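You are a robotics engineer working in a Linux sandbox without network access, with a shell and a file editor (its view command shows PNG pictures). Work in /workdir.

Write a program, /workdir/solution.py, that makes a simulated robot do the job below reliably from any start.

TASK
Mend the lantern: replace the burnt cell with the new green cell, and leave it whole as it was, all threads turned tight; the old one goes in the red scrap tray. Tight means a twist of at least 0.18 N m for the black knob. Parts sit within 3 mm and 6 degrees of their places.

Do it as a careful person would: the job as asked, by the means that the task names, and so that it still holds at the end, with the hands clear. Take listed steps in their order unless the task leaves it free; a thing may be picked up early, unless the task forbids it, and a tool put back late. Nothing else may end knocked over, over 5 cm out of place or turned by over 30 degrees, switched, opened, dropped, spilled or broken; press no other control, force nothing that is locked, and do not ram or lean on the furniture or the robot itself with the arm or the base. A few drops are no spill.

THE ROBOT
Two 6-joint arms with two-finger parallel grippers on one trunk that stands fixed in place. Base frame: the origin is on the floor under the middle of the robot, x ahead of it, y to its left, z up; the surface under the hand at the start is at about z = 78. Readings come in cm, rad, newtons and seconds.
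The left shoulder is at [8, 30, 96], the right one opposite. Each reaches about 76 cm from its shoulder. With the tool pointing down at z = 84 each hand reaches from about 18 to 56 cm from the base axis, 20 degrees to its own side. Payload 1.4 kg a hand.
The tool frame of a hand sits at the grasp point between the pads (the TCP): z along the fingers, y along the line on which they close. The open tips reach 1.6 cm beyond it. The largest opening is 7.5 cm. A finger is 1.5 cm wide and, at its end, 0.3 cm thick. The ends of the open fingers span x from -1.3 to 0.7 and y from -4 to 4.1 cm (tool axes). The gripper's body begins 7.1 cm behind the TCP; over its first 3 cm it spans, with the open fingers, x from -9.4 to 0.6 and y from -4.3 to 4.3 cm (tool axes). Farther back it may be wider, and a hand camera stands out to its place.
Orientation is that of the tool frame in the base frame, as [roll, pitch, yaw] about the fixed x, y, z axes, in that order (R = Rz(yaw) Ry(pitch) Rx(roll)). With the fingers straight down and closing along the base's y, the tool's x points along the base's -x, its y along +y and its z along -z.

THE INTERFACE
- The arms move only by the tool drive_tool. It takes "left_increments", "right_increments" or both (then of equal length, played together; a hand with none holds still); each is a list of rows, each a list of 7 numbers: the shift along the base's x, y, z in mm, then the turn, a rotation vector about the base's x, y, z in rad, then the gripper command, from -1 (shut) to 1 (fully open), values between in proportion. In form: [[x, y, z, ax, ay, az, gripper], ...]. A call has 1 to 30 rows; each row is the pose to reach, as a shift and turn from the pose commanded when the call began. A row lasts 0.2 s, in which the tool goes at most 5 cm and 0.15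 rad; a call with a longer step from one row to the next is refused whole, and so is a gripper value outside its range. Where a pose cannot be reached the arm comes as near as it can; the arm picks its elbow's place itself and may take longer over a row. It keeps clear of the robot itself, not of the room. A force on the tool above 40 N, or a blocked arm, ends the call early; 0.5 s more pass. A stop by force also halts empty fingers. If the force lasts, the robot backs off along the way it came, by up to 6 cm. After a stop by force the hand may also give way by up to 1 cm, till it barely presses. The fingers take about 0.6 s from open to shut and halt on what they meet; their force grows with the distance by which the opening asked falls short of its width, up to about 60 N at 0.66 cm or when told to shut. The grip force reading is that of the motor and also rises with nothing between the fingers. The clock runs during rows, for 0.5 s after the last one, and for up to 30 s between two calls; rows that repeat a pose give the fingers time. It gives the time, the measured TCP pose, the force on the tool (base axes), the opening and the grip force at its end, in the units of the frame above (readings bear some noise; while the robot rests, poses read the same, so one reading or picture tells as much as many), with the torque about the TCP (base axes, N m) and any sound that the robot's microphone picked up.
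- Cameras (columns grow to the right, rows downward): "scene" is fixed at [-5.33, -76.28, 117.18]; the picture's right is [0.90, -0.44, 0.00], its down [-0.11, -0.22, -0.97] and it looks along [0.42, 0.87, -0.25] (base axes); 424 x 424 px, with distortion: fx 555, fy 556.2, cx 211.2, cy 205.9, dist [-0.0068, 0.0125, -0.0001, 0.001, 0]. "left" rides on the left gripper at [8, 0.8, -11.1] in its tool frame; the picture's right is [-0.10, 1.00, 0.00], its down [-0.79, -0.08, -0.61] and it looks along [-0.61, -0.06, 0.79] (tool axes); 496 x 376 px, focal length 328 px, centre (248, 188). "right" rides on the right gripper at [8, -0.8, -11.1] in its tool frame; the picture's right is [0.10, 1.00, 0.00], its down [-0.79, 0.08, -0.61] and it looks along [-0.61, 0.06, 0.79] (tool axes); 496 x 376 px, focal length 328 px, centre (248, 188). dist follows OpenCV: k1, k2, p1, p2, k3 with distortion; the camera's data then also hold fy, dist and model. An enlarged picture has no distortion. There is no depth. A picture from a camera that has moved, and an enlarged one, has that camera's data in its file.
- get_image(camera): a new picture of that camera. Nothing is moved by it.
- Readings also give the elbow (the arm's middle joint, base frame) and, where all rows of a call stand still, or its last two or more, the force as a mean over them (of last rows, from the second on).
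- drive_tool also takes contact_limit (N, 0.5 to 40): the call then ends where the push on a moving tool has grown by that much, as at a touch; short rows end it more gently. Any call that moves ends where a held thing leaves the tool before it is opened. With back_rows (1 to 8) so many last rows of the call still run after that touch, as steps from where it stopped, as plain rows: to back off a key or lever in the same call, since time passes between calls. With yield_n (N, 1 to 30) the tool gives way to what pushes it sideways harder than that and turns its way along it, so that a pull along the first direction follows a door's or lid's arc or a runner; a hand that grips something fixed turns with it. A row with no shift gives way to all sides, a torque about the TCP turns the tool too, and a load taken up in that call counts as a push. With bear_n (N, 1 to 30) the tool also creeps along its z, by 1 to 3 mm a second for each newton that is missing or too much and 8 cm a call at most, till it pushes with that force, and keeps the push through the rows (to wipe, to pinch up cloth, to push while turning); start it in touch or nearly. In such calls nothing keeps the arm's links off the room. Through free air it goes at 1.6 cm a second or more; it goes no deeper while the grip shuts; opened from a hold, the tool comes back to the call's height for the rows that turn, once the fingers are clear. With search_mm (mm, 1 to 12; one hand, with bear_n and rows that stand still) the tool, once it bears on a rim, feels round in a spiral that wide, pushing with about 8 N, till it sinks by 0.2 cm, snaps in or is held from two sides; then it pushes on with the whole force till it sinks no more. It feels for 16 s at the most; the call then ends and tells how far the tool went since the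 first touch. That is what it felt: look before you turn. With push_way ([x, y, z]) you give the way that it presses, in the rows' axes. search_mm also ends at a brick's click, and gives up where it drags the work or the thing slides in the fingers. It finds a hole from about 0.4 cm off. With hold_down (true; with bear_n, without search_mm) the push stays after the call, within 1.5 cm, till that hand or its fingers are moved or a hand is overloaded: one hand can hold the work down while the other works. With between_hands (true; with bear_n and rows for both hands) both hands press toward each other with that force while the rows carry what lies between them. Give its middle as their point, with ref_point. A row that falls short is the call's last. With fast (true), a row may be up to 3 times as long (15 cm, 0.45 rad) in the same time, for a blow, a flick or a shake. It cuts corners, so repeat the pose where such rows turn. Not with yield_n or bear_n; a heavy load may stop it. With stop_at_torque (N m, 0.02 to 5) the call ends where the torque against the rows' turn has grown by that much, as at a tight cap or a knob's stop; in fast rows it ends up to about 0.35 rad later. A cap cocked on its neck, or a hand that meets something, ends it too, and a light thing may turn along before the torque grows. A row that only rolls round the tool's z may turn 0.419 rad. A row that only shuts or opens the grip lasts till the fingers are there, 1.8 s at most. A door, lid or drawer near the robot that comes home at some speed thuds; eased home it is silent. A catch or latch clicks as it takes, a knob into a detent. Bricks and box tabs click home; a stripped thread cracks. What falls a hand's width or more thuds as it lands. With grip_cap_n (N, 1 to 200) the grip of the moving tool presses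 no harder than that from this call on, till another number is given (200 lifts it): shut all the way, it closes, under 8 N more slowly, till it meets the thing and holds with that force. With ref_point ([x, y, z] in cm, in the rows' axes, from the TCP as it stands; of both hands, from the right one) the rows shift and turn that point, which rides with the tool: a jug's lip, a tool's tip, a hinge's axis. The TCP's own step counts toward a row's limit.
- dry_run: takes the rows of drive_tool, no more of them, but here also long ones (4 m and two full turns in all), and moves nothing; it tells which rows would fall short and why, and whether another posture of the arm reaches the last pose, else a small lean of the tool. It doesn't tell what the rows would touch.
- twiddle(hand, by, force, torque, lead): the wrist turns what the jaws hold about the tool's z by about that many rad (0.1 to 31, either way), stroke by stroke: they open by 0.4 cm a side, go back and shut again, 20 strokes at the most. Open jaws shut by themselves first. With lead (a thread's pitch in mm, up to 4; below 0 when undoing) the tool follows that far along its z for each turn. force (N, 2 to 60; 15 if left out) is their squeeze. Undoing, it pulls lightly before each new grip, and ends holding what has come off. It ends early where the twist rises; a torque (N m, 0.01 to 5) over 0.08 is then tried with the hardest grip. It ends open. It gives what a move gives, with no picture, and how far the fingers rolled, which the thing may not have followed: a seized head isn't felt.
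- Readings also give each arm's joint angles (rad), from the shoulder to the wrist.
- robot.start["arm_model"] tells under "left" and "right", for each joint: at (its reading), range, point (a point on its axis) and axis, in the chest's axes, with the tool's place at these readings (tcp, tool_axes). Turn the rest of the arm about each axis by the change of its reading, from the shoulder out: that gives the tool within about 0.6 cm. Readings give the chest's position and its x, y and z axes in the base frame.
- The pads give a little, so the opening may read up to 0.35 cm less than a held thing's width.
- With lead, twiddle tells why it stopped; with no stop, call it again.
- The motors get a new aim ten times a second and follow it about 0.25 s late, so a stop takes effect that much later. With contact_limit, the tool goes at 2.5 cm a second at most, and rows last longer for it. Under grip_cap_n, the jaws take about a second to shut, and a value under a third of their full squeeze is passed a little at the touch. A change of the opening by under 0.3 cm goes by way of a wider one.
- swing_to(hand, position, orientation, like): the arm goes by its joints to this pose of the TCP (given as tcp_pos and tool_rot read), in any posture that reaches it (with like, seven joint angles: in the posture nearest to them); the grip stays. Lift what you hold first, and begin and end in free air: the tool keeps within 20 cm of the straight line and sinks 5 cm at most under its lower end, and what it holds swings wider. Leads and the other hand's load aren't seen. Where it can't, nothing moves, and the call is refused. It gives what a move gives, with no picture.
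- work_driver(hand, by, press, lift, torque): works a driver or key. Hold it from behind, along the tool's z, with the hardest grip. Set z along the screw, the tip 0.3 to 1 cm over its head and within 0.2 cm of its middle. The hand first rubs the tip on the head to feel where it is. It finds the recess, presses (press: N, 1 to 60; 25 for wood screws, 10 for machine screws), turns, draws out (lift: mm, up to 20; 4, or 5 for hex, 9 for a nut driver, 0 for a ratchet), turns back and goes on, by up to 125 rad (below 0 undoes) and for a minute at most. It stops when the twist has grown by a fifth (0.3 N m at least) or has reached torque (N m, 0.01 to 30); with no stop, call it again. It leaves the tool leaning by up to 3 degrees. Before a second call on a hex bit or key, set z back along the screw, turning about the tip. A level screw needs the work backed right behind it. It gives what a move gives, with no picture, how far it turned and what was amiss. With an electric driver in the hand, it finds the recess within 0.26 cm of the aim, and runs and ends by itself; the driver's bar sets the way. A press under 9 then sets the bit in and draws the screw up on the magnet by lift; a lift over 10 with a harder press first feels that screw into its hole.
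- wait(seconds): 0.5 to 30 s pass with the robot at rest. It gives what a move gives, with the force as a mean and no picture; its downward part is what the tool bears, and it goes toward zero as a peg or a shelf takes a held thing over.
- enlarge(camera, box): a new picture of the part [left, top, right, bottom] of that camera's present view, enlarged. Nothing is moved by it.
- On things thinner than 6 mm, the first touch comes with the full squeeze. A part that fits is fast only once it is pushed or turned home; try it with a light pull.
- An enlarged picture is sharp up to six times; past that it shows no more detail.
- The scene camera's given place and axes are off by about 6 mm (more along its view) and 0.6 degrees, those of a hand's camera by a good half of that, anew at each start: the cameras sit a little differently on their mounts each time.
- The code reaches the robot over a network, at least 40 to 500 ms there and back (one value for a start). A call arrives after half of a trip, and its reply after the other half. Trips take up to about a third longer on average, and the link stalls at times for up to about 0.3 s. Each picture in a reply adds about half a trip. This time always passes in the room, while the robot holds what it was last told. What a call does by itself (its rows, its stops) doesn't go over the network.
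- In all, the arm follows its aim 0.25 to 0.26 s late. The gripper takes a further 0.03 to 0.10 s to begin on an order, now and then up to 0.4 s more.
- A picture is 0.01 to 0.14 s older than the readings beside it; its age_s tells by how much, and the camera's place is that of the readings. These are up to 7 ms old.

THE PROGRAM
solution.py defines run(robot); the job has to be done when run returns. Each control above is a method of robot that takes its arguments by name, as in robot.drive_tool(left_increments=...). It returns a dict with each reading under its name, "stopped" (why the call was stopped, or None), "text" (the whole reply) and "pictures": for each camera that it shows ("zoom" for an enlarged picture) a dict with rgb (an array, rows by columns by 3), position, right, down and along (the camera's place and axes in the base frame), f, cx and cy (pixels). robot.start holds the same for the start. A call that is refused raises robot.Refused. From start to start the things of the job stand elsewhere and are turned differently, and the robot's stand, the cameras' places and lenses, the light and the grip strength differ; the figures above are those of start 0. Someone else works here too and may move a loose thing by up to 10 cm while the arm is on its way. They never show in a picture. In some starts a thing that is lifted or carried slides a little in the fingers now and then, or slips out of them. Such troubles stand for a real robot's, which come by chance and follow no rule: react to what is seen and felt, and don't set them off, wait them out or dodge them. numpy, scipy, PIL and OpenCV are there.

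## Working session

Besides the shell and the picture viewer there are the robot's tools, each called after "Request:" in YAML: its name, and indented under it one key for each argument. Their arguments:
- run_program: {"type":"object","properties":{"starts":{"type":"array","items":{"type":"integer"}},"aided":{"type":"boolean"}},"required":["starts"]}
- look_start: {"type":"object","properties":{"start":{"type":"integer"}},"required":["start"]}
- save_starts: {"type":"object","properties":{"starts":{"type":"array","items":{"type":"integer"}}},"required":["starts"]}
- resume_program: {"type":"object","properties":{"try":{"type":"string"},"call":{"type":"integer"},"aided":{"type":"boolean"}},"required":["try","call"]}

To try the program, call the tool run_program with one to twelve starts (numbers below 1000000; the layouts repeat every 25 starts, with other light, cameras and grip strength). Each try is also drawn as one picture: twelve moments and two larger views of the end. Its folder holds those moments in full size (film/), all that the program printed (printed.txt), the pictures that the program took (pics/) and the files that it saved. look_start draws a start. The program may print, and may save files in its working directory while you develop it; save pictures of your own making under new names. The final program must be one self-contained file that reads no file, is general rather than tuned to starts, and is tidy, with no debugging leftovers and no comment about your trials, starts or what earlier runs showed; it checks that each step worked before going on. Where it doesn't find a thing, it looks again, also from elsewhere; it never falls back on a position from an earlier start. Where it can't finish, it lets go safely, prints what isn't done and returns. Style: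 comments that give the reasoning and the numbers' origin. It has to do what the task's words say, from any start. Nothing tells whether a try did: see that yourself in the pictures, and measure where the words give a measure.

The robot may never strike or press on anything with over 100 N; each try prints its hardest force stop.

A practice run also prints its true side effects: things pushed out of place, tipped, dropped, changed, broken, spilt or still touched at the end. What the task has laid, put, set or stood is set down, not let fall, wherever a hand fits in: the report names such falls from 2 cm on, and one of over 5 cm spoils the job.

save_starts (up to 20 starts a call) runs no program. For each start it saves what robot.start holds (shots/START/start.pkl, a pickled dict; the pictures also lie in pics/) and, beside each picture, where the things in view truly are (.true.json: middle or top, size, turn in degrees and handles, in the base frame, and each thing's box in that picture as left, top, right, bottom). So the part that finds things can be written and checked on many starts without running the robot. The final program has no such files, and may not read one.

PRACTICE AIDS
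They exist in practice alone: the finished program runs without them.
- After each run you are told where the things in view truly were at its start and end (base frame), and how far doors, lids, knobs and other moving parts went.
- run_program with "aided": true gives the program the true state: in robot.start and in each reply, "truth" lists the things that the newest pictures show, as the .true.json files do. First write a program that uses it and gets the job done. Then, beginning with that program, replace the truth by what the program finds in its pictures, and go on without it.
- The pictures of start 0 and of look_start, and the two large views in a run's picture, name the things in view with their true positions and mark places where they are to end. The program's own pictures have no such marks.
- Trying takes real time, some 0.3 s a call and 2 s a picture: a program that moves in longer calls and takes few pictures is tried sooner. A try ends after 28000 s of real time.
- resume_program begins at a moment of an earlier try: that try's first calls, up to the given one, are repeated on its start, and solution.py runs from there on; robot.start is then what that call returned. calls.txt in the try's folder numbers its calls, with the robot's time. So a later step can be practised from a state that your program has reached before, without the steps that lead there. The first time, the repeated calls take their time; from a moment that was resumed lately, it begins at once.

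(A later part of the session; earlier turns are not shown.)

```bash
cd /workdir; ls; wc -l src/*.py; sed -n 1,420p src/job.py
```

```text
all010.pkl
all010b.pkl
an1.py
an2.py
build.py
creep.py
cv.sh
d1.py
d2.py
d3.py
d4.py
d5.py
d6.py
d7.py
e1.py
e2.py
e3.py
e4.py
e5.py
e6.py
ed.py
kin.py
m.png
m0.png
m1.png
m2.png
mock.py
mont.py
nv.sh
ov.sh
pics
runs
scr.py
shots
showfit.py
sim2.py
sims.sh
slips.py
sn.sh
solution.py
src
src_016
src_017
src_019
src_old
st.sh
start0
sum.sh
t1.py
t10.py
t11.py
t12.py
t13.py
t14.py
t15.py
t16.py
t17.py
t18.py
t19.py
t2.py
t20.py
t21.py
t22.py
t23.py
t24.py
t3.py
t4.py
t5.py
t6.py
t7.py
t8.py
t9.py
tab.py
tight.py
util.py
   308 src/arm.py
    36 src/arm0.py
    91 src/arm1.py
    89 src/dev.py
    19 src/devlog.py
   107 src/ex1.py
    17 src/ex2.py
    10 src/ex3.py
   114 src/geo.py
  1075 src/job.py
    24 src/parts.py
   117 src/vis0.py
   264 src/vision.py
  2271 total
from arm import *

# ------------------------------------------------------------------------------------------------
# The bench: what stands where, how to find it, and how to get about between it all.
# ------------------------------------------------------------------------------------------------

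SEEN = 0.55  # share of an outline that has to lie on edges; in the wrong place it is under 0.45
ROWS = 44  # cm of the bench's depth that are looked at
ROOM = 2.0  # cm to keep from things: the arm cuts corners by up to 1.5


class Part(Thing):
    """seat: its foot in the lantern. mouth: the height of its foot at which it can miss its hole.

    grip: height of the fingertips over its foot, where it is so wide; force and lean of that grip.
    """

    def __init__(self, name, cones, seat, mouth, grip, width, force, lean, where="lantern"):
        super().__init__(name, cones)
        self.seat, self.mouth, self.where = seat, mouth, where
        self.grip, self.width, self.force, self.lean = grip, width, force, lean

    @property
    def clear(self):
        """The height of its foot from which on it is free of the lantern."""
        return self.mouth if self.seat[:2].any() else ROD_TOP

    @property
    def opening(self):
        return min(7.5, self.width + 2.5)


def spots(step):
    """A grid, at the board's height, over all of the bench that the arm could work on."""
    return np.array(list(product(np.arange(20, 20 + ROWS, step), np.arange(-45, 66, step), [BOARD_Z])))


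def depths(inside, step):
    """For a region of that grid, how far (cm) each spot is from the region's edge."""
    rows = inside.reshape(round(ROWS / step), -1).astype(np.uint8)
    return step * cv2.distanceTransform(np.pad(rows, 1), cv2.DIST_L2, 5)[1:-1, 1:-1].ravel()


def upright(pose):
    return Pose(pose.p, turn(pose.yaw))


def ahead(tool):
    """The level way from the camera to the fingers."""
    return unit(np.cross(tool.R[:, 1], UP))


def backed(tool, back, up):
    return tool.shifted(UP * up - ahead(tool) * back)


def apart(a, b):
    """Level distance."""
    return np.linalg.norm((a - b)[..., :2], axis=-1)


class Bench:
    def __init__(self, robot):
        self.hand = Hand(robot, "left", robot.start)
        # The tower is gripped by its sleeve, so that the loose globe rides on it. A lean of 30
        # degrees keeps the gripper's body off the rod's top when the fingertips are 9 cm under it.
        self.tower = Part("light tower", TOWER, UP * 4.8, ROD_TOP - 2.4, 1.1, 6.0, 20, 30)
        self.hat = Part("hat", HAT, UP * 11.5, ROD_TOP, 1.3, 2.4, 15, 25)
        self.knob = Part("knob", KNOB, UP * 13.8, ROD_TOP, 0.2, 2.8, 25, 25)
        self.burnt = Part("burnt cell", ANY_CELL, None, 5.0, 5.2, 1.8, 20, 30)
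        self.new = Part("new cell", GREEN_CELL, None, 5.0, 5.2, 1.8, 20, 30, "lost")
        self.parts = [self.tower, self.hat, self.knob, self.burnt, self.new]
        self.body, self.button = None, None  # the lantern's pose, and its button's heading in that frame
        self.anchor = None  # joint angles at which it was seen in its own place, and its pose from that tool
        self.held, self.in_hand, self.lean = None, None, None
        self.undone = 0.0  # degrees by which the knob is unscrewed
        self.tray = None  # places (x, y, distance from its rim)
        self.bare = np.zeros(len(spots(1)), bool)

    # What is known

    def note_home(self):
        self.anchor = self.hand.q + self.hand.slack, self.hand.tool().inv() @ self.body

    @property
    def home(self):
        """Where the lantern belongs. Learning shifts the believed frame, so this is kept by joint angles."""
        q, seen = self.anchor
        pose = self.hand.tool_at(q, 0, self.hand.errors) @ seen
        return Pose(at(pose.p, BOARD_Z), turn(pose.yaw))

    def seat(self, part):
        """Where a part's foot is in the lantern's frame. The knob rises on its thread."""
        return part.seat + UP * PITCH * np.clip(self.undone, 0, THREAD) / 360 * (part is self.knob)

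    def lantern(self, without=None):
        """The body with what is on its rod. The knob only hides things, since its height varies."""
        cones = BODY + ROD
        for part in (self.tower, self.hat, self.knob):
            if part.where == "lantern" and part is not without:
                cones = cones + lifted(looking(KNOB, None) if part is self.knob else part.cones, self.seat(part)[2])
        return Thing("lantern", cones, self.body)

    def pose(self, part):
        if part is self.held:
            return self.hand.tool() @ self.in_hand
        return self.body @ Pose(self.seat(part)) if part.where == "lantern" else part.pose

    def loose(self, without=None):
        """The parts that are out of the lantern, with their poses."""
        return [part.placed(self.pose(part)) for part in self.parts
                if part is not without and part.where in ("board", "tray", "hand")]

    def cells(self, without=None):
        """The cells in the wells, once these have been found."""
        if self.burnt.seat is None or self.tower.where == "lantern":
            return []
        good = Thing("good cell", ANY_CELL, self.body @ Pose(self.burnt.seat * [-1, -1, 1]))
        return [good] + [cell.placed(self.pose(cell)) for cell in (self.burnt, self.new)
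                         if cell.where == "lantern" and cell is not without]

    def around(self, part):
        """Everything but this part."""
        return ([self.lantern(part)] if self.body else []) + self.loose(part) + self.cells(part)

    # Getting about

    def gaps(self, tool, things, gap=None):
        """How far the hand and its load are from each thing, and from low clutter (4 cm) on the board."""
        balls = self.hand.balls(gap or self.hand.gap)
        if self.held:
            r, top = self.held.radius, self.held.height
            rim = [self.in_hand(turn(a) @ [r, 0, z]) for a in range(0, 360, 45) for z in (0, top / 2, top)]
            balls = np.vstack([balls, np.c_[rim, np.zeros(len(rim))]])
        centres, radii = tool(balls[:, :3]), balls[:, 3]
        return np.array([np.min(thing.distance(centres) - radii) for thing in things]
                        + [np.min(centres[:, 2] - radii) - BOARD_Z - 4])

    def raised(self, tool, height, drawn_in):
        """The pose with the fingertips at least that high, and drawn in till it is within reach."""
        tool = tool.shifted(UP * max(0, BOARD_Z + height - tool(TIP)[2]))
        inward = unit((self.hand.shoulder - tool.p) * [1, 1, 0])
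        for by in range(drawn_in, 25, 2):
            if self.hand.reaches(tool.shifted(inward * by)):
                return tool.shifted(inward * by)
        return tool

    def plan(self, goal):
        """The lowest of some ways that keeps clear, and by how much; near its ends it only has to gain room."""
        here, things = self.hand.tool(), self.around(self.held)
        ends = [(end.p, self.gaps(end, things)) for end in (here, goal)]
        best = [goal], -np.inf
        for drawn_in, height in [(0, 0), *product((0, 8, 16), (9, 13, 17, 21, 24))]:
            way = [self.raised(end, height, drawn_in) for end in (here, goal) if height] + [goal]
            tools = line([here, *way], 1.5)
            spare = min(np.min(self.gaps(tool, things) - np.min(
                [np.minimum(gaps + 0.3 * np.linalg.norm(tool.p - p), ROOM) for p, gaps in ends], 0)) for tool in tools)
            if spare > best[1] and self.hand.reaches(*way, *tools[2::3], spare=-1):
                best = way, spare
            if best[1] > -0.3:
                break
        return best

    def travel(self, goal):
        way, spare = self.plan(goal)
        if spare < -ROOM - 1:
            raise Trouble("there is no clear way for the hand")
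        self.hand.go(*way, step=2.5 if self.held else 3.5)

    def viewpoint(self, point, yaw, lean, distance):
        """Tool pose from which the camera sees a point: between the fingers, or below a held part."""
        eye = self.hand.eye
        return self.hand.aimed(point, yaw, lean, eye(distance * unit(np.array([0, -0.35 if self.held else 0, 1]))))

    def face(self, thing, yaws, leans=(15, 25, 5, 35)):
        """Takes the camera to where it has an open view of a thing. Tells whether there is such a place."""
        others = [other for other in self.around(self.held) if np.linalg.norm(other.pose.p - thing.pose.p) > 2.5]
        marks = thing.pose(np.outer([0.1, 0.5, 0.9], UP * thing.height))
        for distance, yaw, lean in product((28, 35, 43), yaws, [self.lean] if self.held else leans):
            tool = self.viewpoint(marks[1], yaw, lean, distance)
            if (self.gaps(tool, [thing, *others]).min() > ROOM and self.hand.reaches(tool)
                    and not any(other.hides(tool(self.hand.eye.p), marks).any() for other in others)):
                self.travel(tool)
                return True
        return False

    def lookouts(self, first=-22):
        """Pictures of the whole bench, beginning at that heading from the shoulder, then past the lantern's sides."""
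        hand = self.hand
        for radius, lean in ((22, 12), (32, 20)):
            for bearing in sorted((15, -22, -58), key=lambda b: abs(b - first)):
                self.travel(hand.aimed(at(hand.shoulder + turn(bearing) @ [radius, 0, 0], BOARD_Z + 23), 0, lean))
                yield hand.look()
            for yaw in (45, -45) if self.body else ():
                if self.face(self.lantern(), (yaw, 0.6 * yaw), (25, 35)):
                    yield hand.look()

    # Finding

    def find(self, thing, doubt, first=-22):
        """Searches the bench for an upright thing; the camera's place is in doubt by so many cm.

        The leaflet has pictures of the parts, so a find counts only if it holds from another side.
        """
        margin = max(0.35, thing.radius / 6)

        def others():
            return [other for other in self.around(None) if other.name != thing.name]

        def fit(view, pose, shift):
            pose, share = view.fit(thing.placed(pose), others(), (shift, shift, doubt / 2, 2 * doubt, 2 * doubt))
            shown = len(view.outline(thing.placed(pose), others())[0]) / len(thing.placed(pose).outline(view.pose.p)[0])
            green = np.median(view.value("green", pose(np.outer(np.linspace(0.1, 0.9, 9), UP * thing.height)))) > 0.15
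            taken = any(other.distance(pose.p[None]) < 0.5 for other in others())
            if taken or (green and thing.cones[0].look != "green"):
                return 0, pose
            return share * min(1, shown / 0.6), pose  # one straight edge isn't a thing

        for view in self.lookouts(first):
            feet = spots(1.4 * margin)
            for other in others():
                feet = feet[other.distance(feet) > thing.radius]
            fits = [fit(view, Pose(foot), 0.8) for foot in view.search(thing, feet, margin)]
            for share, pose in sorted(fits, key=lambda found: -found[0])[:2]:
                if share > 0.65 and self.face(thing.placed(pose), (25, -25, 45, -45, 0)):
                    share, pose = fit(self.hand.look(), pose, doubt)
                    if share > 0.7:
                        return pose
        raise Trouble(f"the {thing.name} cannot be found")

    def find_part(self, part):
        first = heading(part.pose.p - self.hand.shoulder) if part.pose else -22
        part.pose, part.where = self.find(part, 1.0, first), "board"

    def see_lantern(self, doubt, learn=False, view=None, without=None):
        """Updates the lantern's pose, which is in doubt by so many cm. Returns the picture.

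        without: a part on it that may not be on its seat, and so only hides things.
        """
        view, lantern = view or self.hand.look(), self.lantern(without)
        others = self.loose() + self.cells() + ([without.placed(self.pose(without))] if without else [])
        middle = 9.0 if self.tower.where == "lantern" else 5.0
        tilt = 1 + 2 * doubt if learn else 0.5
        expected = Pose(at(self.body(UP * middle), BOARD_Z), turn(self.body.yaw))
        spread = np.array([doubt, doubt, max(0.3, doubt / 2), tilt, tilt])
        pose, share = view.fit(lantern.placed(expected), others, spread)
        if share < 0.75 and doubt > 0.5:  # a wide fit can catch on the leaflet's drawings behind it
            pose, share = max((pose, share), view.fit(lantern.placed(expected), others, spread / 3), key=itemgetter(1))
        if share < SEEN:
            raise Trouble("the lantern isn't where it was")
        self.body = self.hand.learn_upright(view, pose, middle) if learn else pose
        return view

    def glance(self, doubt, view=None):
        """The same from close by, where a held part may hide too much: then the pose stays as it is."""
        with suppress(Trouble):
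            self.see_lantern(doubt, view=view)

    def see_part(self, part, doubt):
        if part.where == "lantern":
            return self.see_lantern(doubt)
        view = self.hand.look()
        pose, share = view.fit(part.placed(upright(part.pose)), self.around(part),
                               (doubt, doubt, max(0.3, doubt / 2), 0.7, 0.7))
        if share < SEEN:
            part.where = "lost"
            raise Trouble(f"the {part.name} isn't where it was")
        part.pose = pose
        return view

    def see_held(self):
        """Measures how the part sits in the fingers. It is midway between them, but may slide and swing."""
        hand, part = self.hand, self.held
        if abs(hand.gap - part.width) > 0.6:
            raise Trouble(f"the {part.name} has left the fingers")
        tool, pose = hand.tool(), self.pose(part)
        view = hand.look(pose(UP * part.height / 2), max(part.radius, part.height / 2) + 1.5)
        # One picture tells distance poorly, so the wide fit counts only where it is clearly better.
        near, wide = (view.fit(part.placed(pose), [], spread, tool.R[:, 1])
                      for spread in ((0.2, 0.07, 0.2, 1.5, 1.5), (0.7, 0.07, 0.7, 8, 1.5)))
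        found, share = wide if wide[1] > near[1] + 0.12 else near
        if share > SEEN:
            self.in_hand = tool.inv() @ found

    def seat_miss(self, part):
        """By how much (cm) a part on the lantern stands higher than its seat; None if it isn't there."""
        view, cones = self.see_lantern(0.6, without=part), part.cones
        if part.seat[:2].any():  # of a cell only the top shows, and against green
            cones = [c._replace(look="any", z0=max(c.z0, 4.0)) for c in GREEN_CELL]
        pose, share = view.fit(Thing(part.name, cones, self.pose(part)), self.around(part), (0.07, 0.07, 0.4, 1, 1))
        return self.body.inv()(pose.p)[2] - self.seat(part)[2] if share > SEEN else None

    def see_button(self, view):
        """Tells how the lantern is turned from its button, if that shows: a black spot in the green wall."""
        angles = heading(self.body.inv()(view.pose.p)) + np.arange(-56, 57, 1.0)

        def green(aside, up):
            points = self.body([turn(a + aside) @ BUTTON + UP * up for a in angles])
            return np.where(view.shows(view.project(points)), view.value("green", points), np.nan)

        # It is 20 degrees wide and 1.1 cm high, and is set against the wall on all its sides.
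        score = np.nan_to_num(np.min([green(*step) for step in ((-15, 0), (15, 0), (0, -0.85), (0, 0.9))], 0)
                              - np.mean([green(aside, 0) for aside in (-5, 0, 5)], 0))
        if score.max() < 0.12:
            return False
        found = np.mean(angles[score > 0.7 * score.max()])
        self.button = found if self.button is None else self.button
        self.turn_frame(found - self.button)
        return True

    def turn_frame(self, degrees):
        self.body = self.body @ Pose(R=turn(degrees))

    def review_lantern(self, yaws=(0, 25, -25), without=None):
        """Steps back for a full view of the lantern. Tells whether its button showed."""
        self.face(self.lantern(), yaws)
        self.hand.doubt_spot(1.0)
        return self.see_button(self.see_lantern(1.0, learn=True, without=without))

    def see_wells(self):
        """Finds the line of the two cells, and which of them is burnt: the one whose top isn't green."""
        self.review_lantern()
        view = self.see_lantern(0.2, view=self.hand.look(self.body(UP * 5), 4.5))
        lantern = self.lantern()

        def pair(degrees):
            return [Thing("cell", ANY_CELL, self.body @ Pose(turn(degrees + k) @ WELL)) for k in (0, 180)]

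        def score(degrees):
            a, b = pair(degrees)
            points, normals, looks = map(np.concatenate, zip(view.outline(a, [lantern, b], True),
                                                             view.outline(b, [lantern, a], True)))
            return view.match(points[None], normals[None], looks, 0.12)[0]

        best = max(range(0, 180, 4), key=score)
        # Glare and the terminal take up much of a top, so its greenest quarter counts: 0.3, against 0.05.
        rim = [turn(a) @ [r, 0, 6.4] for a in range(0, 360, 20) for r in (0.7, 0.85)]
        green = [np.percentile(view.value("green", cell.pose(rim)), 75) for cell in pair(best)]
        if score(best) < 0.55 or abs(green[0] - green[1]) < 0.12:
            raise Trouble("the burnt cell cannot be told from the good one")
        return best + 180 * int(np.argmin(green))

    def see_tray(self, view):
        """Notes the tray's inside, if it shows: the places that look red both at its foot and at its rim."""
        places = spots(0.5)
        halfway = places + UP * TRAY_RIM / 2
        depth = depths(view.shows(view.project(halfway)) & (view.value("red", halfway) > 0.4), 0.5)
        if depth.max() < 2:
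            return False
        # The fingers may cut it in pieces, so its shape is the hull of all the red within its own length.
        middle = places[np.argmax(depth)]
        pixels = np.argwhere((view.maps["red"] > 0.4) & (view.covered == 0))[:, ::-1]
        rays = view.ray(pixels.astype(float))
        hits = view.pose.p + rays * ((BOARD_Z + TRAY_RIM / 2 - view.pose.p[2]) / rays[:, 2:])
        shape = np.zeros_like(view.covered)
        cv2.fillConvexPoly(shape, cv2.convexHull(pixels[apart(hits, middle) < 15].astype(np.int32)), 1)
        shape[[0, -1]] = shape[:, [0, -1]] = 0
        inside = np.all([view.sample(shape, view.project(places + UP * z)[None])[0] > 0 for z in (0, TRAY_RIM)], 0)
        depth = depths(inside, 0.5)
        if not 4 < depth.max() < 8:  # the whole tray gives 6
            return False
        self.tray = np.c_[places[:, :2], depth][depth > 0]
        return True

    def tray_holds_cell(self, view):
        """Whether the tray's floor shows red, with a dark patch of a quarter of a cell's size (3 cm2) or more."""
        floor = np.array([at(place, BOARD_Z + TRAY_FLOOR) for place in self.tray if place[2] > 1])
        floor = floor[view.shows(view.project(floor))]
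        if not len(floor):
            return False
        dark = view.value("dark", floor)
        return np.mean(view.value("red", floor) > 0.3) > 0.4 and np.sum(dark > np.median(dark) + 0.2) >= 12

    def face_tray(self):
        x, y, _ = self.tray[np.argmax(self.tray[:, 2])]
        tray = Thing("tray", [Cone(0, TRAY_RIM, 6, 6, None)], Pose([x, y, BOARD_Z]))
        return self.face(tray, (0, 20, -20)) and self.see_tray(self.hand.look())

    def find_tray(self):
        """Looks at the tray from near by; it is searched for if it isn't known, or has been moved."""
        if self.tray is None or not self.face_tray():
            if not any(self.see_tray(view) for view in self.lookouts(-58)):
                raise Trouble("the scrap tray cannot be found")
            self.face_tray()

    def see_board(self, view):
        """Notes where the board is bare: as grey as most of it, and not much darker."""
        places = spots(1)
        shown = view.shows(view.project(places))
        near = shown & (np.abs(places - self.home.p)[:, :2] < [9, 30]).all(1)
        if near.sum() > 150:
            green, red, dark = (values - np.median(values[near]) for values in
                                (view.value(look, places) for look in ("green", "red", "dark")))
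            self.bare |= shown & (np.abs(green) < 0.06) & (np.abs(red) < 0.08) & (dark < 0.22)

    def map_board(self, pictures=2):
        self.bare[:] = False
        for view in islice(self.lookouts(15), pictures):
            self.see_board(view)
        # The floor is grey too; the board is the patch round the lantern.
        patches = cv2.connectedComponents(self.bare.reshape(ROWS, -1).astype(np.uint8), connectivity=4)[1].ravel()
        near = self.bare & (apart(spots(1), self.body.p) < 10)
        self.bare &= patches == np.bincount(patches[near], minlength=1).argmax()

    def ground_is(self, view, foot, radius, red):
        """Whether the ground round a place is all the tray's red, or all the board's grey, as far as it shows."""
        points = foot + [turn(a) @ [r, 0, 0] for a in range(0, 360, 15) for r in np.arange(0.5, radius, 0.5)]
        shown = view.shows(view.project(points))
        for thing in self.around(None):
            shown &= ~thing.swollen(0.3).hides(view.pose.p, points)
        if shown.sum() < 10:
            return True
        greens, reds, darks = (view.value(look, points[shown]) for look in ("green", "red", "dark"))
        return np.mean((greens > 0.15) | ((reds > 0.25) != red) | (darks > np.median(darks) + 0.45)) < 0.15


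# ------------------------------------------------------------------------------------------------
# Handling: taking, setting down, threading on, and turning the knob.
# ------------------------------------------------------------------------------------------------
```

```bash
cd /workdir; sed -n 420,760p src/job.py
```

```text
STAND_OFF = np.array([5.0, 4.0])  # back and up from a grip: the fingers are clear and the camera sees it all
YAWS = (0, 15, -15, 30, -30, 45, -45, 60, -60, 80, -80)
LEANS = (30, 36, 42, 48, 54)  # the more the tool leans, the farther it reaches: from 60 to 70 cm


class Handling(Bench):
    def __init__(self, robot):
        super().__init__(robot)
        self.span = 0  # degrees that the hand can swing round the lantern, to either side

    def pinch(self, point, yaw, lean):
        """Tool pose for a grip with the fingertips level with a point on a round thing's axis."""
        return backed(self.hand.aimed(point, yaw, lean), 0.35, 0)  # the middle of the pads lies ahead of the tips

    def carrying(self, foot, yaw):
        """Tool pose with the held part upright and its foot there."""
        tool = self.hand.aimed(foot, yaw, self.lean, self.in_hand.p)
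        return tool.turned(rot(swing((tool @ self.in_hand).axis, UP)), foot)

    def room(self, part, foot, yaw, lean):
        """How much room the open hand has at a part that stands there; below 0 if it is out of reach."""
        grip = self.pinch(foot + UP * part.grip, yaw, lean)
        tools = [backed(grip, *STAND_OFF * share) for share in (0, 0.5, 1)]
        things = self.loose(part) if apart(foot, self.body.p) < 3 else self.around(part)
        room = min(self.gaps(tool, things, part.opening)[:-1].min(initial=ROOM) for tool in tools)
        return room if self.hand.reaches(*tools, backed(grip, 0, 1.5)) else -1.0

    def way_in(self, part, foot, leans, yaws=YAWS):
        """The first of these leans and yaws at which the hand gets at a part."""
        for lean, need, yaw in product(leans, (1.5, 0.4), yaws):
            if self.room(part, foot, yaw, lean) > need:
                return yaw, lean
        raise Trouble(f"the hand cannot get at the {part.name}")

    def facing_well(self):
        """The yaw at which the rod is straight behind the burnt cell's well, between the fingers."""
        well = self.body(self.burnt.seat)
        return wrap(heading(self.body(UP * WELL[2]) - well) - heading(well - self.hand.shoulder))

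    def hold(self, part, pose):
        """Notes a part as held: the closing fingers have centred it and stood it square to them."""
        tool = self.hand.tool()
        pose = tool.inv() @ upright(pose)
        self.in_hand = Pose(pose.p * [1, 0, 1], rot(swing(pose.axis, unit(pose.axis * [1, 0, 1]))) @ pose.R)
        self.held, self.lean, part.where = part, angle(tool.axis, -UP), "hand"

    def take(self, part, yaw, lean):
        """Grips a part, looking again on the way in, and lifts it clear."""
        hand = self.hand

        def grip(share):
            return backed(self.pinch(self.pose(part)(UP * part.grip), yaw, lean), *STAND_OFF * share)

        hand.open(part.opening)
        self.travel(grip(1))
        self.see_part(part, 1.0)
        hand.go(grip(0.7), grip(0.25), step=1.5)
        self.see_part(part, 0.3)
        hand.settle(grip(0))
        hand.shut(part.force)
        if abs(hand.gap - part.width) > 0.5:
            part.pose, part.where = self.pose(part), "lost"
            raise Trouble(f"the fingers missed the {part.name}")
        self.hold(part, self.pose(part))
        self.lift()

    def foot_height(self):
        return self.body.inv()(self.pose(self.held).p)[2]

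    def lift(self):
        """Lifts the held part off the board, or straight out of the lantern, and backs away."""
        hand, tool = self.hand, self.hand.tool()
        if apart(self.pose(self.held).p, self.body.p) > 3:
            up = max(0.0, 4 - self.foot_height())
            hand.go(backed(tool, 0, 0.3 * up), backed(tool, 3, up), step=1.0)
        else:
            up = max(0.8, self.held.clear + 1.3 - self.foot_height())
            hand.go(backed(tool, 0, 0.8), step=0.4, rest=0)
            hand.go(backed(tool, 0, up), step=1.0)
            hand.go(backed(tool, 4, up), step=1.5)
        self.see_held()

    def lower(self, goal, slack=0.6):
        """Goes down to a pose and on, till the arm stays 3 mm above its aim: then the load is borne."""
        hand = self.hand
        for depth in (slack, slack + 0.5, slack + 1.0):
            hand.go(goal.shifted(-UP * depth), step=0.4, press=0.5)
            above = hand.tool().p[2] - goal.p[2]
            if above > 1.2:
                raise Trouble("something is in the way of the load")
            if above > 0.3 - depth:
                return
        raise Trouble("nothing bears the load where it should")

    def let_go(self, where):
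        """Opens the fingers without a jerk and backs them out."""
        hand, part = self.hand, self.held
        hand.relax()
        part.pose = self.pose(part)
        hand.open(part.opening)
        part.where, self.held = where, None
        hand.go(backed(hand.tool(), *STAND_OFF), step=1.5)

    def set_down(self, foot, where):
        """Stands the held part on the board or in the tray."""
        hand, part = self.hand, self.held
        self.travel(backed(self.carrying(foot, 0), 2, 4.5))
        self.see_held()
        if not self.ground_is(hand.look(), foot, part.radius + 1.2, where == "tray"):
            self.bare &= apart(spots(1), foot) > 1.5
            raise Trouble(f"the place for the {part.name} isn't free")
        goal = self.carrying(foot, 0)
        hand.go(backed(goal, 0, 1.5), step=1.5)
        self.lower(goal)
        self.let_go(where)

    def free_spot(self, part, lean, things, margin):
        """A bare spot near the lantern and at mid reach (40 cm), out of the hand's way to the lantern."""
        feet, shoulder = spots(1), self.hand.shoulder
        aside = np.abs((feet - self.body.p) @ unit(np.cross(UP, self.body.p - shoulder)))
        good = ((depths(self.bare, 1) > part.radius + 1 + margin) & (aside > part.radius + 3 + 2 * margin)
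                & (feet[:, 0] < self.home.p[0] + 7 - 2 * margin))  # the leaflet stands 14 cm behind its place
        for thing in things:
            good &= thing.distance(feet) > part.radius + 1.5 + margin * (3 if thing.height > 5 else 2)
        cost = apart(feet, self.body.p) + 0.5 * np.abs(apart(feet, shoulder) - 40)
        return next((foot for foot in feet[good][np.argsort(cost[good])][:60]
                     if self.room(part, foot, 0, lean) > margin), None)

    def park(self):
        """Stands the held part on the board, and leaves the best spots to the larger parts still to come."""
        part = self.held
        coming = [other for other in (self.tower, self.hat) if other.where == "lantern"]
        for margin, planned in ((1.5, coming), (0.7, coming), (0.7, []), (0.1, [])):
            things = self.around(part)
            for other in [*planned, part]:
                foot = self.free_spot(other, self.lean if other is part else other.lean, things, margin)
                if foot is None:
                    break
                things.append(other.placed(Pose(foot)))
            else:
                self.set_down(foot, "board")
                return self.see_part(part, 0.5)
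        self.map_board(5)
        raise Trouble(f"there is no room to put the {part.name} down")

    def fetch(self, part, lean):
        """Takes a part from the board. One that needs more lean than is wanted is brought nearer first."""
        for _ in range(2):
            if part is not self.held:
                self.take(part, *self.way_in(part, part.pose.p, [lean] + [more for more in LEANS if more > lean]))
            if self.lean < lean + 4:
                return
            self.park()
        raise Trouble(f"the {part.name} cannot be taken as it is needed")

    def line_up(self, part, yaw, nudge):
        """Brings the held part's foot over its hole. Returns the tool's pose for any height of that foot."""
        hand, hover = self.hand, part.clear + 0.8

        def over(height):
            point = self.body(at(part.seat, part.mouth))
            return backed(self.carrying(point + UP * (height - part.mouth), yaw), -nudge, 0)

        # From 6 cm back the body shows under the part, and its size tells its distance.
        self.travel(backed(over(hover), 6, 0.5))
        self.see_held()
        self.see_lantern(1.0)
        hand.go(backed(over(hover), 3, 0.3), step=1.5)
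        self.glance(0.25)
        hand.go(over(hover), step=1.0)
        self.glance(0.1)
        hand.settle(over(hover), 0.08, 3)
        return over

    def insert(self, part, yaw):
        """Lowers the held part into its seat and lets go.

        Distance is what one camera tells worst, so a miss is tried again farther and nearer, in steps
        as wide as the hole's chamfer.
        """
        hand = self.hand
        for nudge in (0, 0.2, -0.2, 0.4, -0.4):
            over = self.line_up(part, yaw, nudge)
            hand.go(over(part.mouth + 0.4), step=0.7, rest=1)
            hand.go(over(part.mouth - 1.3), step=0.3, press=0.5)
            self.glance(0.3)
            if self.foot_height() < part.mouth - 0.75:
                hand.go(over(part.seat[2] + 0.8), step=0.7, press=0.5)
                self.lower(over(part.seat[2]))
                return self.let_go("lantern")
            self.lift()
        raise Trouble(f"the {part.name} doesn't go in")

    # Turning about the lantern's axis

    def plan_strokes(self, need=80, also=()):
        """The least lean at which the hand swings so far round the knob, else the one at which it swings farthest."""
        hand = self.hand
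        self.span = 0
        for lean in (15, 20, 25, 30, 35, 40):
            span = 100
            for place, side in product((self.body.p, *also), (-1, 1)):
                q = hand.posture
                for yaw in range(0, span + 5, 5):
                    q, spare = hand.motors(self.pinch(place + UP * 15.5, side * yaw, lean), q)
                    if spare < 0.1:
                        span = yaw - 5
                        break
            if span > self.span + 5:
                self.span, self.knob.lean = span, lean
            if self.span >= need:
                return
        if self.span < 20:
            raise Trouble("the lantern is out of reach")

    def on_axis(self, height, yaw):
        return self.pinch(self.body(UP * height), yaw, self.knob.lean)

    def knob_level(self):
        return self.seat(self.knob)[2] + self.knob.grip

    def yaw(self):
        return wrap(heading(ahead(self.hand.tool())) - heading(self.body.p - self.hand.shoulder))

    def swing(self, height, yaw, step, **options):
        """Swings the hand round the lantern's axis, at so many degrees a row. Returns how far it went."""
        start = self.yaw()
        n = int(abs(yaw - start) / step) + 1
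        shares = np.r_[np.arange(n) / n, 1 - 0.3 / n, 1] if n > 1 else [1]
        self.hand.follow([self.on_axis(height, start + (yaw - start) * s) for s in shares], **options)
        return self.yaw() - start

    def straddle(self, height):
        """Brings the open fingers to either side of the lantern's axis."""
        hand = self.hand
        hand.open(5.5)
        self.travel(backed(self.on_axis(height, 0), *STAND_OFF))
        hand.doubt_spot(1.0)
        self.see_lantern(1.0, learn=True)
        hand.go(self.on_axis(height, 0), step=1.5)

    def regrip(self, height, yaw, width, force):
        """With the open fingers on the axis: swings to a yaw, looks, and grips."""
        hand = self.hand
        self.swing(height, yaw, 12, fast=True)
        hand.doubt_spot(0.3)
        self.see_lantern(0.6, learn=True)
        hand.settle(self.on_axis(height, yaw))
        hand.shut(force)
        if hand.gap < width - 1.5:  # they are on the bare rod
            self.knob.where = "lost"
        if abs(hand.gap - width) > 0.5:
            raise Trouble("the fingers missed their hold on the lantern")

    def release(self):
        self.hand.relax()
        self.hand.open(5.5)

    def leave(self, height):
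        """Lets go of the lantern's axis and backs out."""
        self.release()
        self.swing(height, 0, 12, fast=True)
        self.hand.go(backed(self.hand.tool(), *STAND_OFF))

    def shift_lantern(self, degrees, place):
        """Lifts the lantern by its knob or its rod, turns it by up to so many degrees, and stands it at a place."""
        hand = self.hand
        height, width = (self.knob_level(), self.knob.width) if self.knob.where == "lantern" else (11.3, 0.5)
        bearing = heading(place - hand.shoulder) - heading(self.body.p - hand.shoulder)  # the arm turns it that far
        self.plan_strokes(max(45, abs(degrees - bearing) / 2), [place])
        half = np.clip((degrees - bearing) / 2, -self.span, self.span)
        self.straddle(height)
        self.regrip(height, -half, width, 40)
        start, n = self.body, int(abs(half) / 3 + apart(place, self.body.p)) + 4
        hand.go(self.on_axis(height + 1.3, -half), step=0.5)
        path = []
        for share in (1 - np.cos(np.pi * np.arange(1, n + 1) / n)) / 2:  # eased, since it hangs like a pendulum
            self.body = start.shifted(at(place - start.p, 0) * share)
            path.append(self.on_axis(height + 1.3, half * (2 * share - 1)))
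        self.turn_frame(2 * half + bearing)
        hand.follow(path)
        self.lower(self.on_axis(height, half), 0.5)
        self.leave(height)

    def knob_comes_off(self):
        """With the knob gripped: lifts it by 1.2 cm, and sees whether the lantern stays behind."""
        hand, yaw = self.hand, self.yaw()
        level = max(self.knob_level(), self.body.inv()(hand.tool()(TIP))[2])
        in_hand = hand.tool().inv() @ self.pose(self.knob)
        hand.go(self.on_axis(level + 1.2, yaw), step=0.4)
        hand.settle(self.on_axis(level + 1.2, yaw), 0.25)
        view, knob = hand.look(), hand.tool() @ in_hand
        # One fit starts from the lantern on the board, one from the lantern hanging on the knob.
        rise = self.body.inv()(knob.p)[2] - self.seat(self.knob)[2]
        pose, _ = max((view.fit(self.lantern(self.knob).placed(self.body.raised(h)), [self.knob.placed(knob)],
                                (0.3, 0.3, 0.4, 1.5, 1.5)) for h in (0, rise)), key=itemgetter(1))
        if pose.inv()(knob.p)[2] > ROD_TOP + 0.1:
            self.hold(self.knob, knob)
            self.swing(level + 2, yaw, 6, rest=0)
            self.swing(level + 2, 0, 8)
            self.lift()
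        else:
            hand.go(self.on_axis(self.knob_level() - 0.1, yaw), step=0.4)
        return self.knob is self.held


# ------------------------------------------------------------------------------------------------
# The job. Each step starts from whatever state the parts are in, so it can be done again.
# ------------------------------------------------------------------------------------------------

# Grip and downward press (N) while turning the knob. Only its friction on the board holds the body:
# about 0.02 N m for each N, so the press is what lets the knob be loosened and tightened.
EASY, HARD = (40, 18), (60, 27)
# Readings of the twist (N m). The joints' friction gives up to 0.15 on a free thread, so FIRM is a
# true 0.2 or more, and TIGHT 0.27: half as much again as is asked for.
SNUG, FIRM, TIGHT = 0.26, 0.35, 0.42


class Job(Handling):
    def __init__(self, robot):
        super().__init__(robot)
        self.robot, self.mount_known = robot, False

    def get_ready(self):
        """Takes the idle right hand away from the tray, and lifts the left one over the lantern's height."""
        right = Hand(self.robot, "right", self.robot.start)
        right.go(right.aimed(right.tool().p + [-3, 0, 8], 0, 12), right.aimed(right.tool().p + [-14, -7, 12], 0, 15))
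        hand = self.hand
        self.mount_known = hand.learn_mount(hand.look())
        hand.go(hand.aimed(hand.tool().p + [-4, 0, 10], 0, 15))

    def study(self):
        """Learns the arm's errors from five views of the lantern; three will do."""
        hand, views = self.hand, 0
        hand.doubt_spot(10)
        for yaw, lean, distance in ((0, 20, 32), (-45, 25, 28), (0, 3, 28), (45, 25, 28), (0, 30, 26)):
            tool = self.viewpoint(self.body(UP * 8.5), yaw, lean, distance)
            if hand.reaches(tool):
                self.travel(tool)
                self.mount_known = self.mount_known or hand.learn_mount(hand.look())
```

```bash
cd /workdir; sed -n 760,1075p src/job.py
```

```text
                self.mount_known = self.mount_known or hand.learn_mount(hand.look())
                with suppress(Trouble):
                    self.see_button(self.see_lantern(2.0, learn=True))
                    views += 1
        if views < 3:
            raise Trouble("the lantern doesn't show well enough")

    def survey(self):
        self.body = self.find(self.lantern(), 2.5)
        self.hand.errors[SPOT] = self.body.p[:2]
        self.study()
        self.note_home()
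        self.map_board()

    def locate_cell(self):
        if self.new.where == "lost":
            self.find_part(self.new)

    def work_spot(self):
        """A bare spot about 35 cm from the shoulder, with a clear way to it and room round it, if there is one."""
        feet, here, cell = spots(1), self.body.p, self.new.pose.p
        reach = apart(feet, self.hand.shoulder)
        taken = feet[~self.bare & (apart(feet, here) > 7)]  # nearer than that, the lantern shades the board
        good = (depths(self.bare, 1) > 4.6) & (reach < apart(here, self.hand.shoulder) - 2)
        cost = np.maximum(np.abs(reach - 35), 1) + 0.1 * apart(feet, here) + 0.7 * np.maximum(13 - apart(feet, cell), 0)
        for foot in feet[good][np.argsort(cost[good])]:
            way = np.linspace(here, foot, 20)
            if apart(way[:, None], taken).min() > 4.5 and apart(way, cell).min() > min(apart(here, cell) - 0.3, 7):
                return foot
        return None

    def bring_near(self):
        """Beyond 38 cm the hand has to lean so far that pressing on the knob would tip or drag the lantern."""
        place = self.work_spot() if apart(self.body.p, self.hand.shoulder) > 38.5 else None
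        if place is not None:
            self.shift_lantern(0, place)
            self.study()
            self.map_board()

    def unscrew(self):
        hand, knob = self.hand, self.knob
        self.plan_strokes()
        self.straddle(self.knob_level())
        force, press = HARD
        for _ in range(THREAD // self.span):  # strokes for twice the thread's length
            self.regrip(self.knob_level(), -self.span, knob.width, force)
            hand.follow([self.on_axis(self.knob_level(), -self.span)], press)
            turned = self.swing(self.knob_level(), self.span, 7, press=press, rest=1)
            # While the twist stays high it is the body that turns, not the knob.
            stuck = hand.twist < -SNUG - 0.05
            force, press = HARD if stuck else EASY
            self.undone += turned * (not stuck)
            hand.follow([self.on_axis(self.knob_level(), self.span)], rest=0)
            # The body creeps along by a degree or two a stroke, so the thread seems a little longer.
            if self.undone > THREAD + 30 and self.knob_comes_off():
                return
            hand.open(5.5)
        raise Trouble("the knob doesn't come off")

    def take_off(self, part):
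        if part is self.knob:
            self.unscrew()
        elif part.seat[:2].any():
            self.take(part, self.facing_well(), part.lean)
        else:
            self.review_lantern()  # the body may have been turned a little with the knob
            self.take(part, *self.way_in(part, self.pose(part).p, (part.lean, part.lean + 6)))

    def strip(self, part):
        if part.where == "lantern":
            self.take_off(part)
        if part is self.held:
            self.park()

    def turn_to_burnt_cell(self):
        """Turns the body till the burnt cell is on the hand's side of the rod: only there can it be gripped."""
        for _ in range(4):
            well = self.see_wells()
            if self.burnt.seat is None:
                self.burnt.seat = self.new.seat = turn(well) @ WELL
            self.turn_frame(well - heading(self.burnt.seat))
            if abs(self.facing_well()) < 20:
                return
            self.shift_lantern(-self.facing_well(), self.body.p)
        raise Trouble("the lantern doesn't turn")

    def tray_place(self, lean, depth=3):
        """The place deepest inside the tray at which the burnt cell can be stood with that lean."""
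        places = self.tray[self.tray[:, 2] >= depth]
        for place in places[np.argsort(-places[:, 2])][::3]:
            foot = at(place, BOARD_Z + TRAY_FLOOR)
            grip = self.pinch(foot + UP * self.burnt.grip, 0, lean)
            if self.hand.reaches(backed(grip, 0, 1.5), backed(grip, 2, 4.5)):
                return foot
        return None

    def scrap(self):
        cell = self.burnt
        if cell.where == "tray":
            return
        if cell is not self.held:
            if cell.where == "lantern":
                self.turn_to_burnt_cell()
            self.find_tray()
            # The cell stays upright, so the lean of its grip sets the reach; it may swing by 5 degrees.
            cell.lean = next((lean for depth, lean in product((4.5, 3), LEANS)
                              if lean >= cell.lean and self.tray_place(lean - 5, depth) is not None), LEANS[-1])
            if cell.where == "lantern":
                self.take_off(cell)
            else:
                self.fetch(cell, cell.lean)
        self.find_tray()
        foot = self.tray_place(min(self.lean, angle(self.in_hand.axis, -UP)) - 2)
        if foot is None:
            cell.lean += 6
            self.park()
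            raise Trouble("the tray is out of reach")
        self.set_down(foot, "tray")
        if not self.tray_holds_cell(self.hand.look()):
            cell.where = "lost"
            raise Trouble("the burnt cell isn't in the tray")

    def check_seat(self, part):
        """Looks, if need be from two places, whether a part is down on its seat, and takes it out if it isn't."""
        # The fit is good to 1 mm, but reads the knob 1.5 mm high where it meets the hat.
        limit = 0.35 if part is self.knob else 0.22
        for again in (False, True):
            if again:
                self.review_lantern((25, -25, 0), part)
            miss = self.seat_miss(part)
            if miss is not None and miss < limit:
                return
        if miss is None:
            part.where = "lost"
        else:
            self.take_off(part)
        raise Trouble(f"the {part.name} doesn't sit in its place")

    def load(self):
        cell = self.new
        if cell.where != "lantern":
            self.fetch(cell, cell.lean)
            self.insert(cell, self.facing_well())
        self.check_seat(cell)

    def restore(self, fully=True):
        """Turns the lantern as it stood and, if fully, stands it where it stood."""
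        for _ in range(5):
            seen = self.review_lantern() or self.button is None
            if abs(wrap(self.home.yaw - self.body.yaw)) < 10 and not seen:
                # The button should have shown. If it isn't to a side either, a third of a turn is tried.
                if not any(self.review_lantern((yaw, 0.6 * yaw)) for yaw in (50, -50)):
                    self.turn_frame(-120)
            off, place = wrap(self.home.yaw - self.body.yaw), self.home.p if fully else self.body.p
            if abs(off) < 10 and apart(place, self.body.p) < 1.5:
                return
            self.shift_lantern(off, place)
        raise Trouble("the lantern doesn't stand as it stood")

    def mount(self, part):
        if part.where != "lantern":
            self.fetch(part, part.lean)
            foot = self.body(part.seat)
            # It is round, but goes back turned as it was where that is little trouble.
            as_it_was = np.clip(wrap(self.body.yaw - (self.carrying(foot, 0) @ self.in_hand).yaw), -60, 60)
            self.insert(part, self.way_in(part, foot, [self.lean], (as_it_was, *YAWS))[0])
        self.check_seat(part)

    def start_knob(self):
        """Sets the knob on the rod, where it sinks by 4 mm, and turns it on till it bears the lantern."""
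        hand, knob = self.hand, self.knob
        self.fetch(knob, knob.lean)
        # The hole takes the rod from 1.7 mm off, and the soft arm draws in by 1 mm as it goes down.
        for nudge in (0.1, 0.3, -0.1, 0.1, 0.5, -0.3):
            self.undone = THREAD
            over = self.line_up(knob, 0, nudge)
            hand.go(over(knob.mouth - 1.0), step=0.3, press=0.5)
            self.glance(0.2, hand.look(self.body(UP * 13), 4.5))
            if self.foot_height() > ROD_TOP - 0.12:  # it has not sunk, but stands on the rod's end
                self.lift()
                continue
            knob.where, self.held = "lantern", None
            hand.follow([self.on_axis(self.knob_level(), 0)], 12)
            self.undone += self.swing(self.knob_level(), -self.span, 7, press=12)
            hand.follow([self.on_axis(self.knob_level(), -self.span)], rest=0)
            if not self.knob_comes_off():
                return self.release()
        raise Trouble("the knob doesn't go on the rod")

    def screw(self):
        hand, knob = self.hand, self.knob
        self.plan_strokes()
        if knob.where == "lantern":
            self.straddle(self.knob_level())
        else:
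            self.start_knob()
        snug, firm = False, 0
        while self.undone > -THREAD:
            force, press = HARD if snug or self.undone < 2 * self.span + 30 else EASY
            self.regrip(self.knob_level(), self.span, knob.width, force)
            hand.follow([self.on_axis(self.knob_level(), self.span)], press)
            while self.yaw() > 6 - self.span:
                # From the seat on, the twist grows by 0.1 N m in 8 degrees: that is the step near it.
                step = 8 if snug else max(8, abs(self.undone + 30) - 50)
                goal = max(self.yaw() - step - 2 * snug, -self.span)  # the wrist gives by 2 degrees
                self.undone += min(-2, self.swing(self.knob_level(), goal, 7, press=press, rest=1))
                snug = hand.twist > SNUG or (snug and hand.twist > SNUG - 0.1)
                firm += hand.twist > FIRM
                if hand.twist > TIGHT or firm > 12:  # after so many steps, it is the body that gives way
                    self.leave(self.knob_level())
                    self.undone = 0.0
                    return self.check_seat(knob)
                # A tool that has strayed from the axis is dragging the lantern: it has to grip afresh.
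                if self.undone < -THREAD or apart(hand.tool().p, self.on_axis(0, self.yaw()).p) > 0.9:
                    break
            self.release()
        self.undone = THREAD
        raise Trouble("the knob doesn't get tight")

    def withdraw(self):
        hand = self.hand
        hand.open(7.5)
        self.travel(hand.aimed(at(hand.shoulder + [22, 0, 0], BOARD_Z + 22), 0, 15))

    def free_hand(self):
        """After trouble: keeps what is still held, lets go of anything else, and backs away."""
        hand = self.hand
        hand.relax()
        if self.held and abs(hand.gap - self.held.width) > 0.6:
            self.held.pose, self.held.where, self.held = self.pose(self.held), "lost", None
        if self.held:
            self.lift()
        else:
            hand.open(7.5)
            hand.go(self.raised(backed(hand.tool(), *STAND_OFF), 0, 0), step=1.5)
        if hand.astray:
            hand.go(self.raised(backed(hand.tool(), 3, 3), 12, 0))
            hand.find_command()

    def take_stock(self):
        """After trouble: looks where the lantern is, and whatever has gone missing."""
        lost = [part for part in self.parts if part.where == "lost"]
        # A part that slipped over the lantern may have dropped back into it.
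        back = next((part for part in lost if part.pose and part.seat is not None
                     and apart(part.pose.p, self.body.p) < 4), None)
        if back:
            back.where = "lantern"
        try:
            self.review_lantern(without=back)
        except Trouble:
            before = self.body
            self.body = Pose(self.find(self.lantern(), 1.0).p, before.R)
            self.hand.doubt_spot(10)
            self.review_lantern()
            if apart(before.p, self.body.p) > 3 > apart(before.p, self.home.p):
                self.note_home()  # someone has given it a new place
        if back and self.seat_miss(back) is None:
            back.where = "lost"
        for part in lost:
            if part.where == "lost":
                self.find_part(part)

    def steps(self):
        return [("get the arms ready", self.get_ready),
                ("find the lantern", self.survey),
                ("find the new cell", self.locate_cell),
                ("bring the lantern near", self.bring_near),
                ("take off the knob", lambda: self.strip(self.knob)),
                ("take off the hat", lambda: self.strip(self.hat)),
                ("take off the light tower", lambda: self.strip(self.tower)),
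                ("put the burnt cell in the tray", self.scrap),
                ("put in the new cell", self.load),
                ("turn the lantern back", lambda: self.restore(fully=False)),
                ("put on the light tower", lambda: self.mount(self.tower)),
                ("put on the hat", lambda: self.mount(self.hat)),
                ("screw the knob tight", self.screw),
                ("stand the lantern as it stood", self.restore),
                ("take the hand away", self.withdraw)]

    def attempt(self, step):
        """Does a step, and after trouble gets back to a known state and does it again."""
        for tries in range(6):
            try:
                if tries:
                    self.free_hand()
                    if self.anchor:
                        self.take_stock()
                return step()
            except (Trouble, self.robot.Refused) as trouble:
                last = trouble
        raise Trouble(last)

    def give_up(self):
        """Stands what is held on the board, and takes the hand away. Tells whether that worked."""
        for _ in range(3):
            with suppress(Trouble, self.robot.Refused):
                self.free_hand()
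                if self.held:
                    self.park()
                self.withdraw()
                return True
        return False


def run(robot):
    job = Job(robot)
    steps = job.steps()
    for done, (name, step) in enumerate(steps):
        try:
            job.attempt(step)
        except Trouble as trouble:
            print(f"Gave up: {trouble}. Not done: {', '.join(name for name, _ in steps[done:])}.")
            if not job.give_up():
                print("The hand could not be got clear.")
            return
    print("The lantern is mended.")
```

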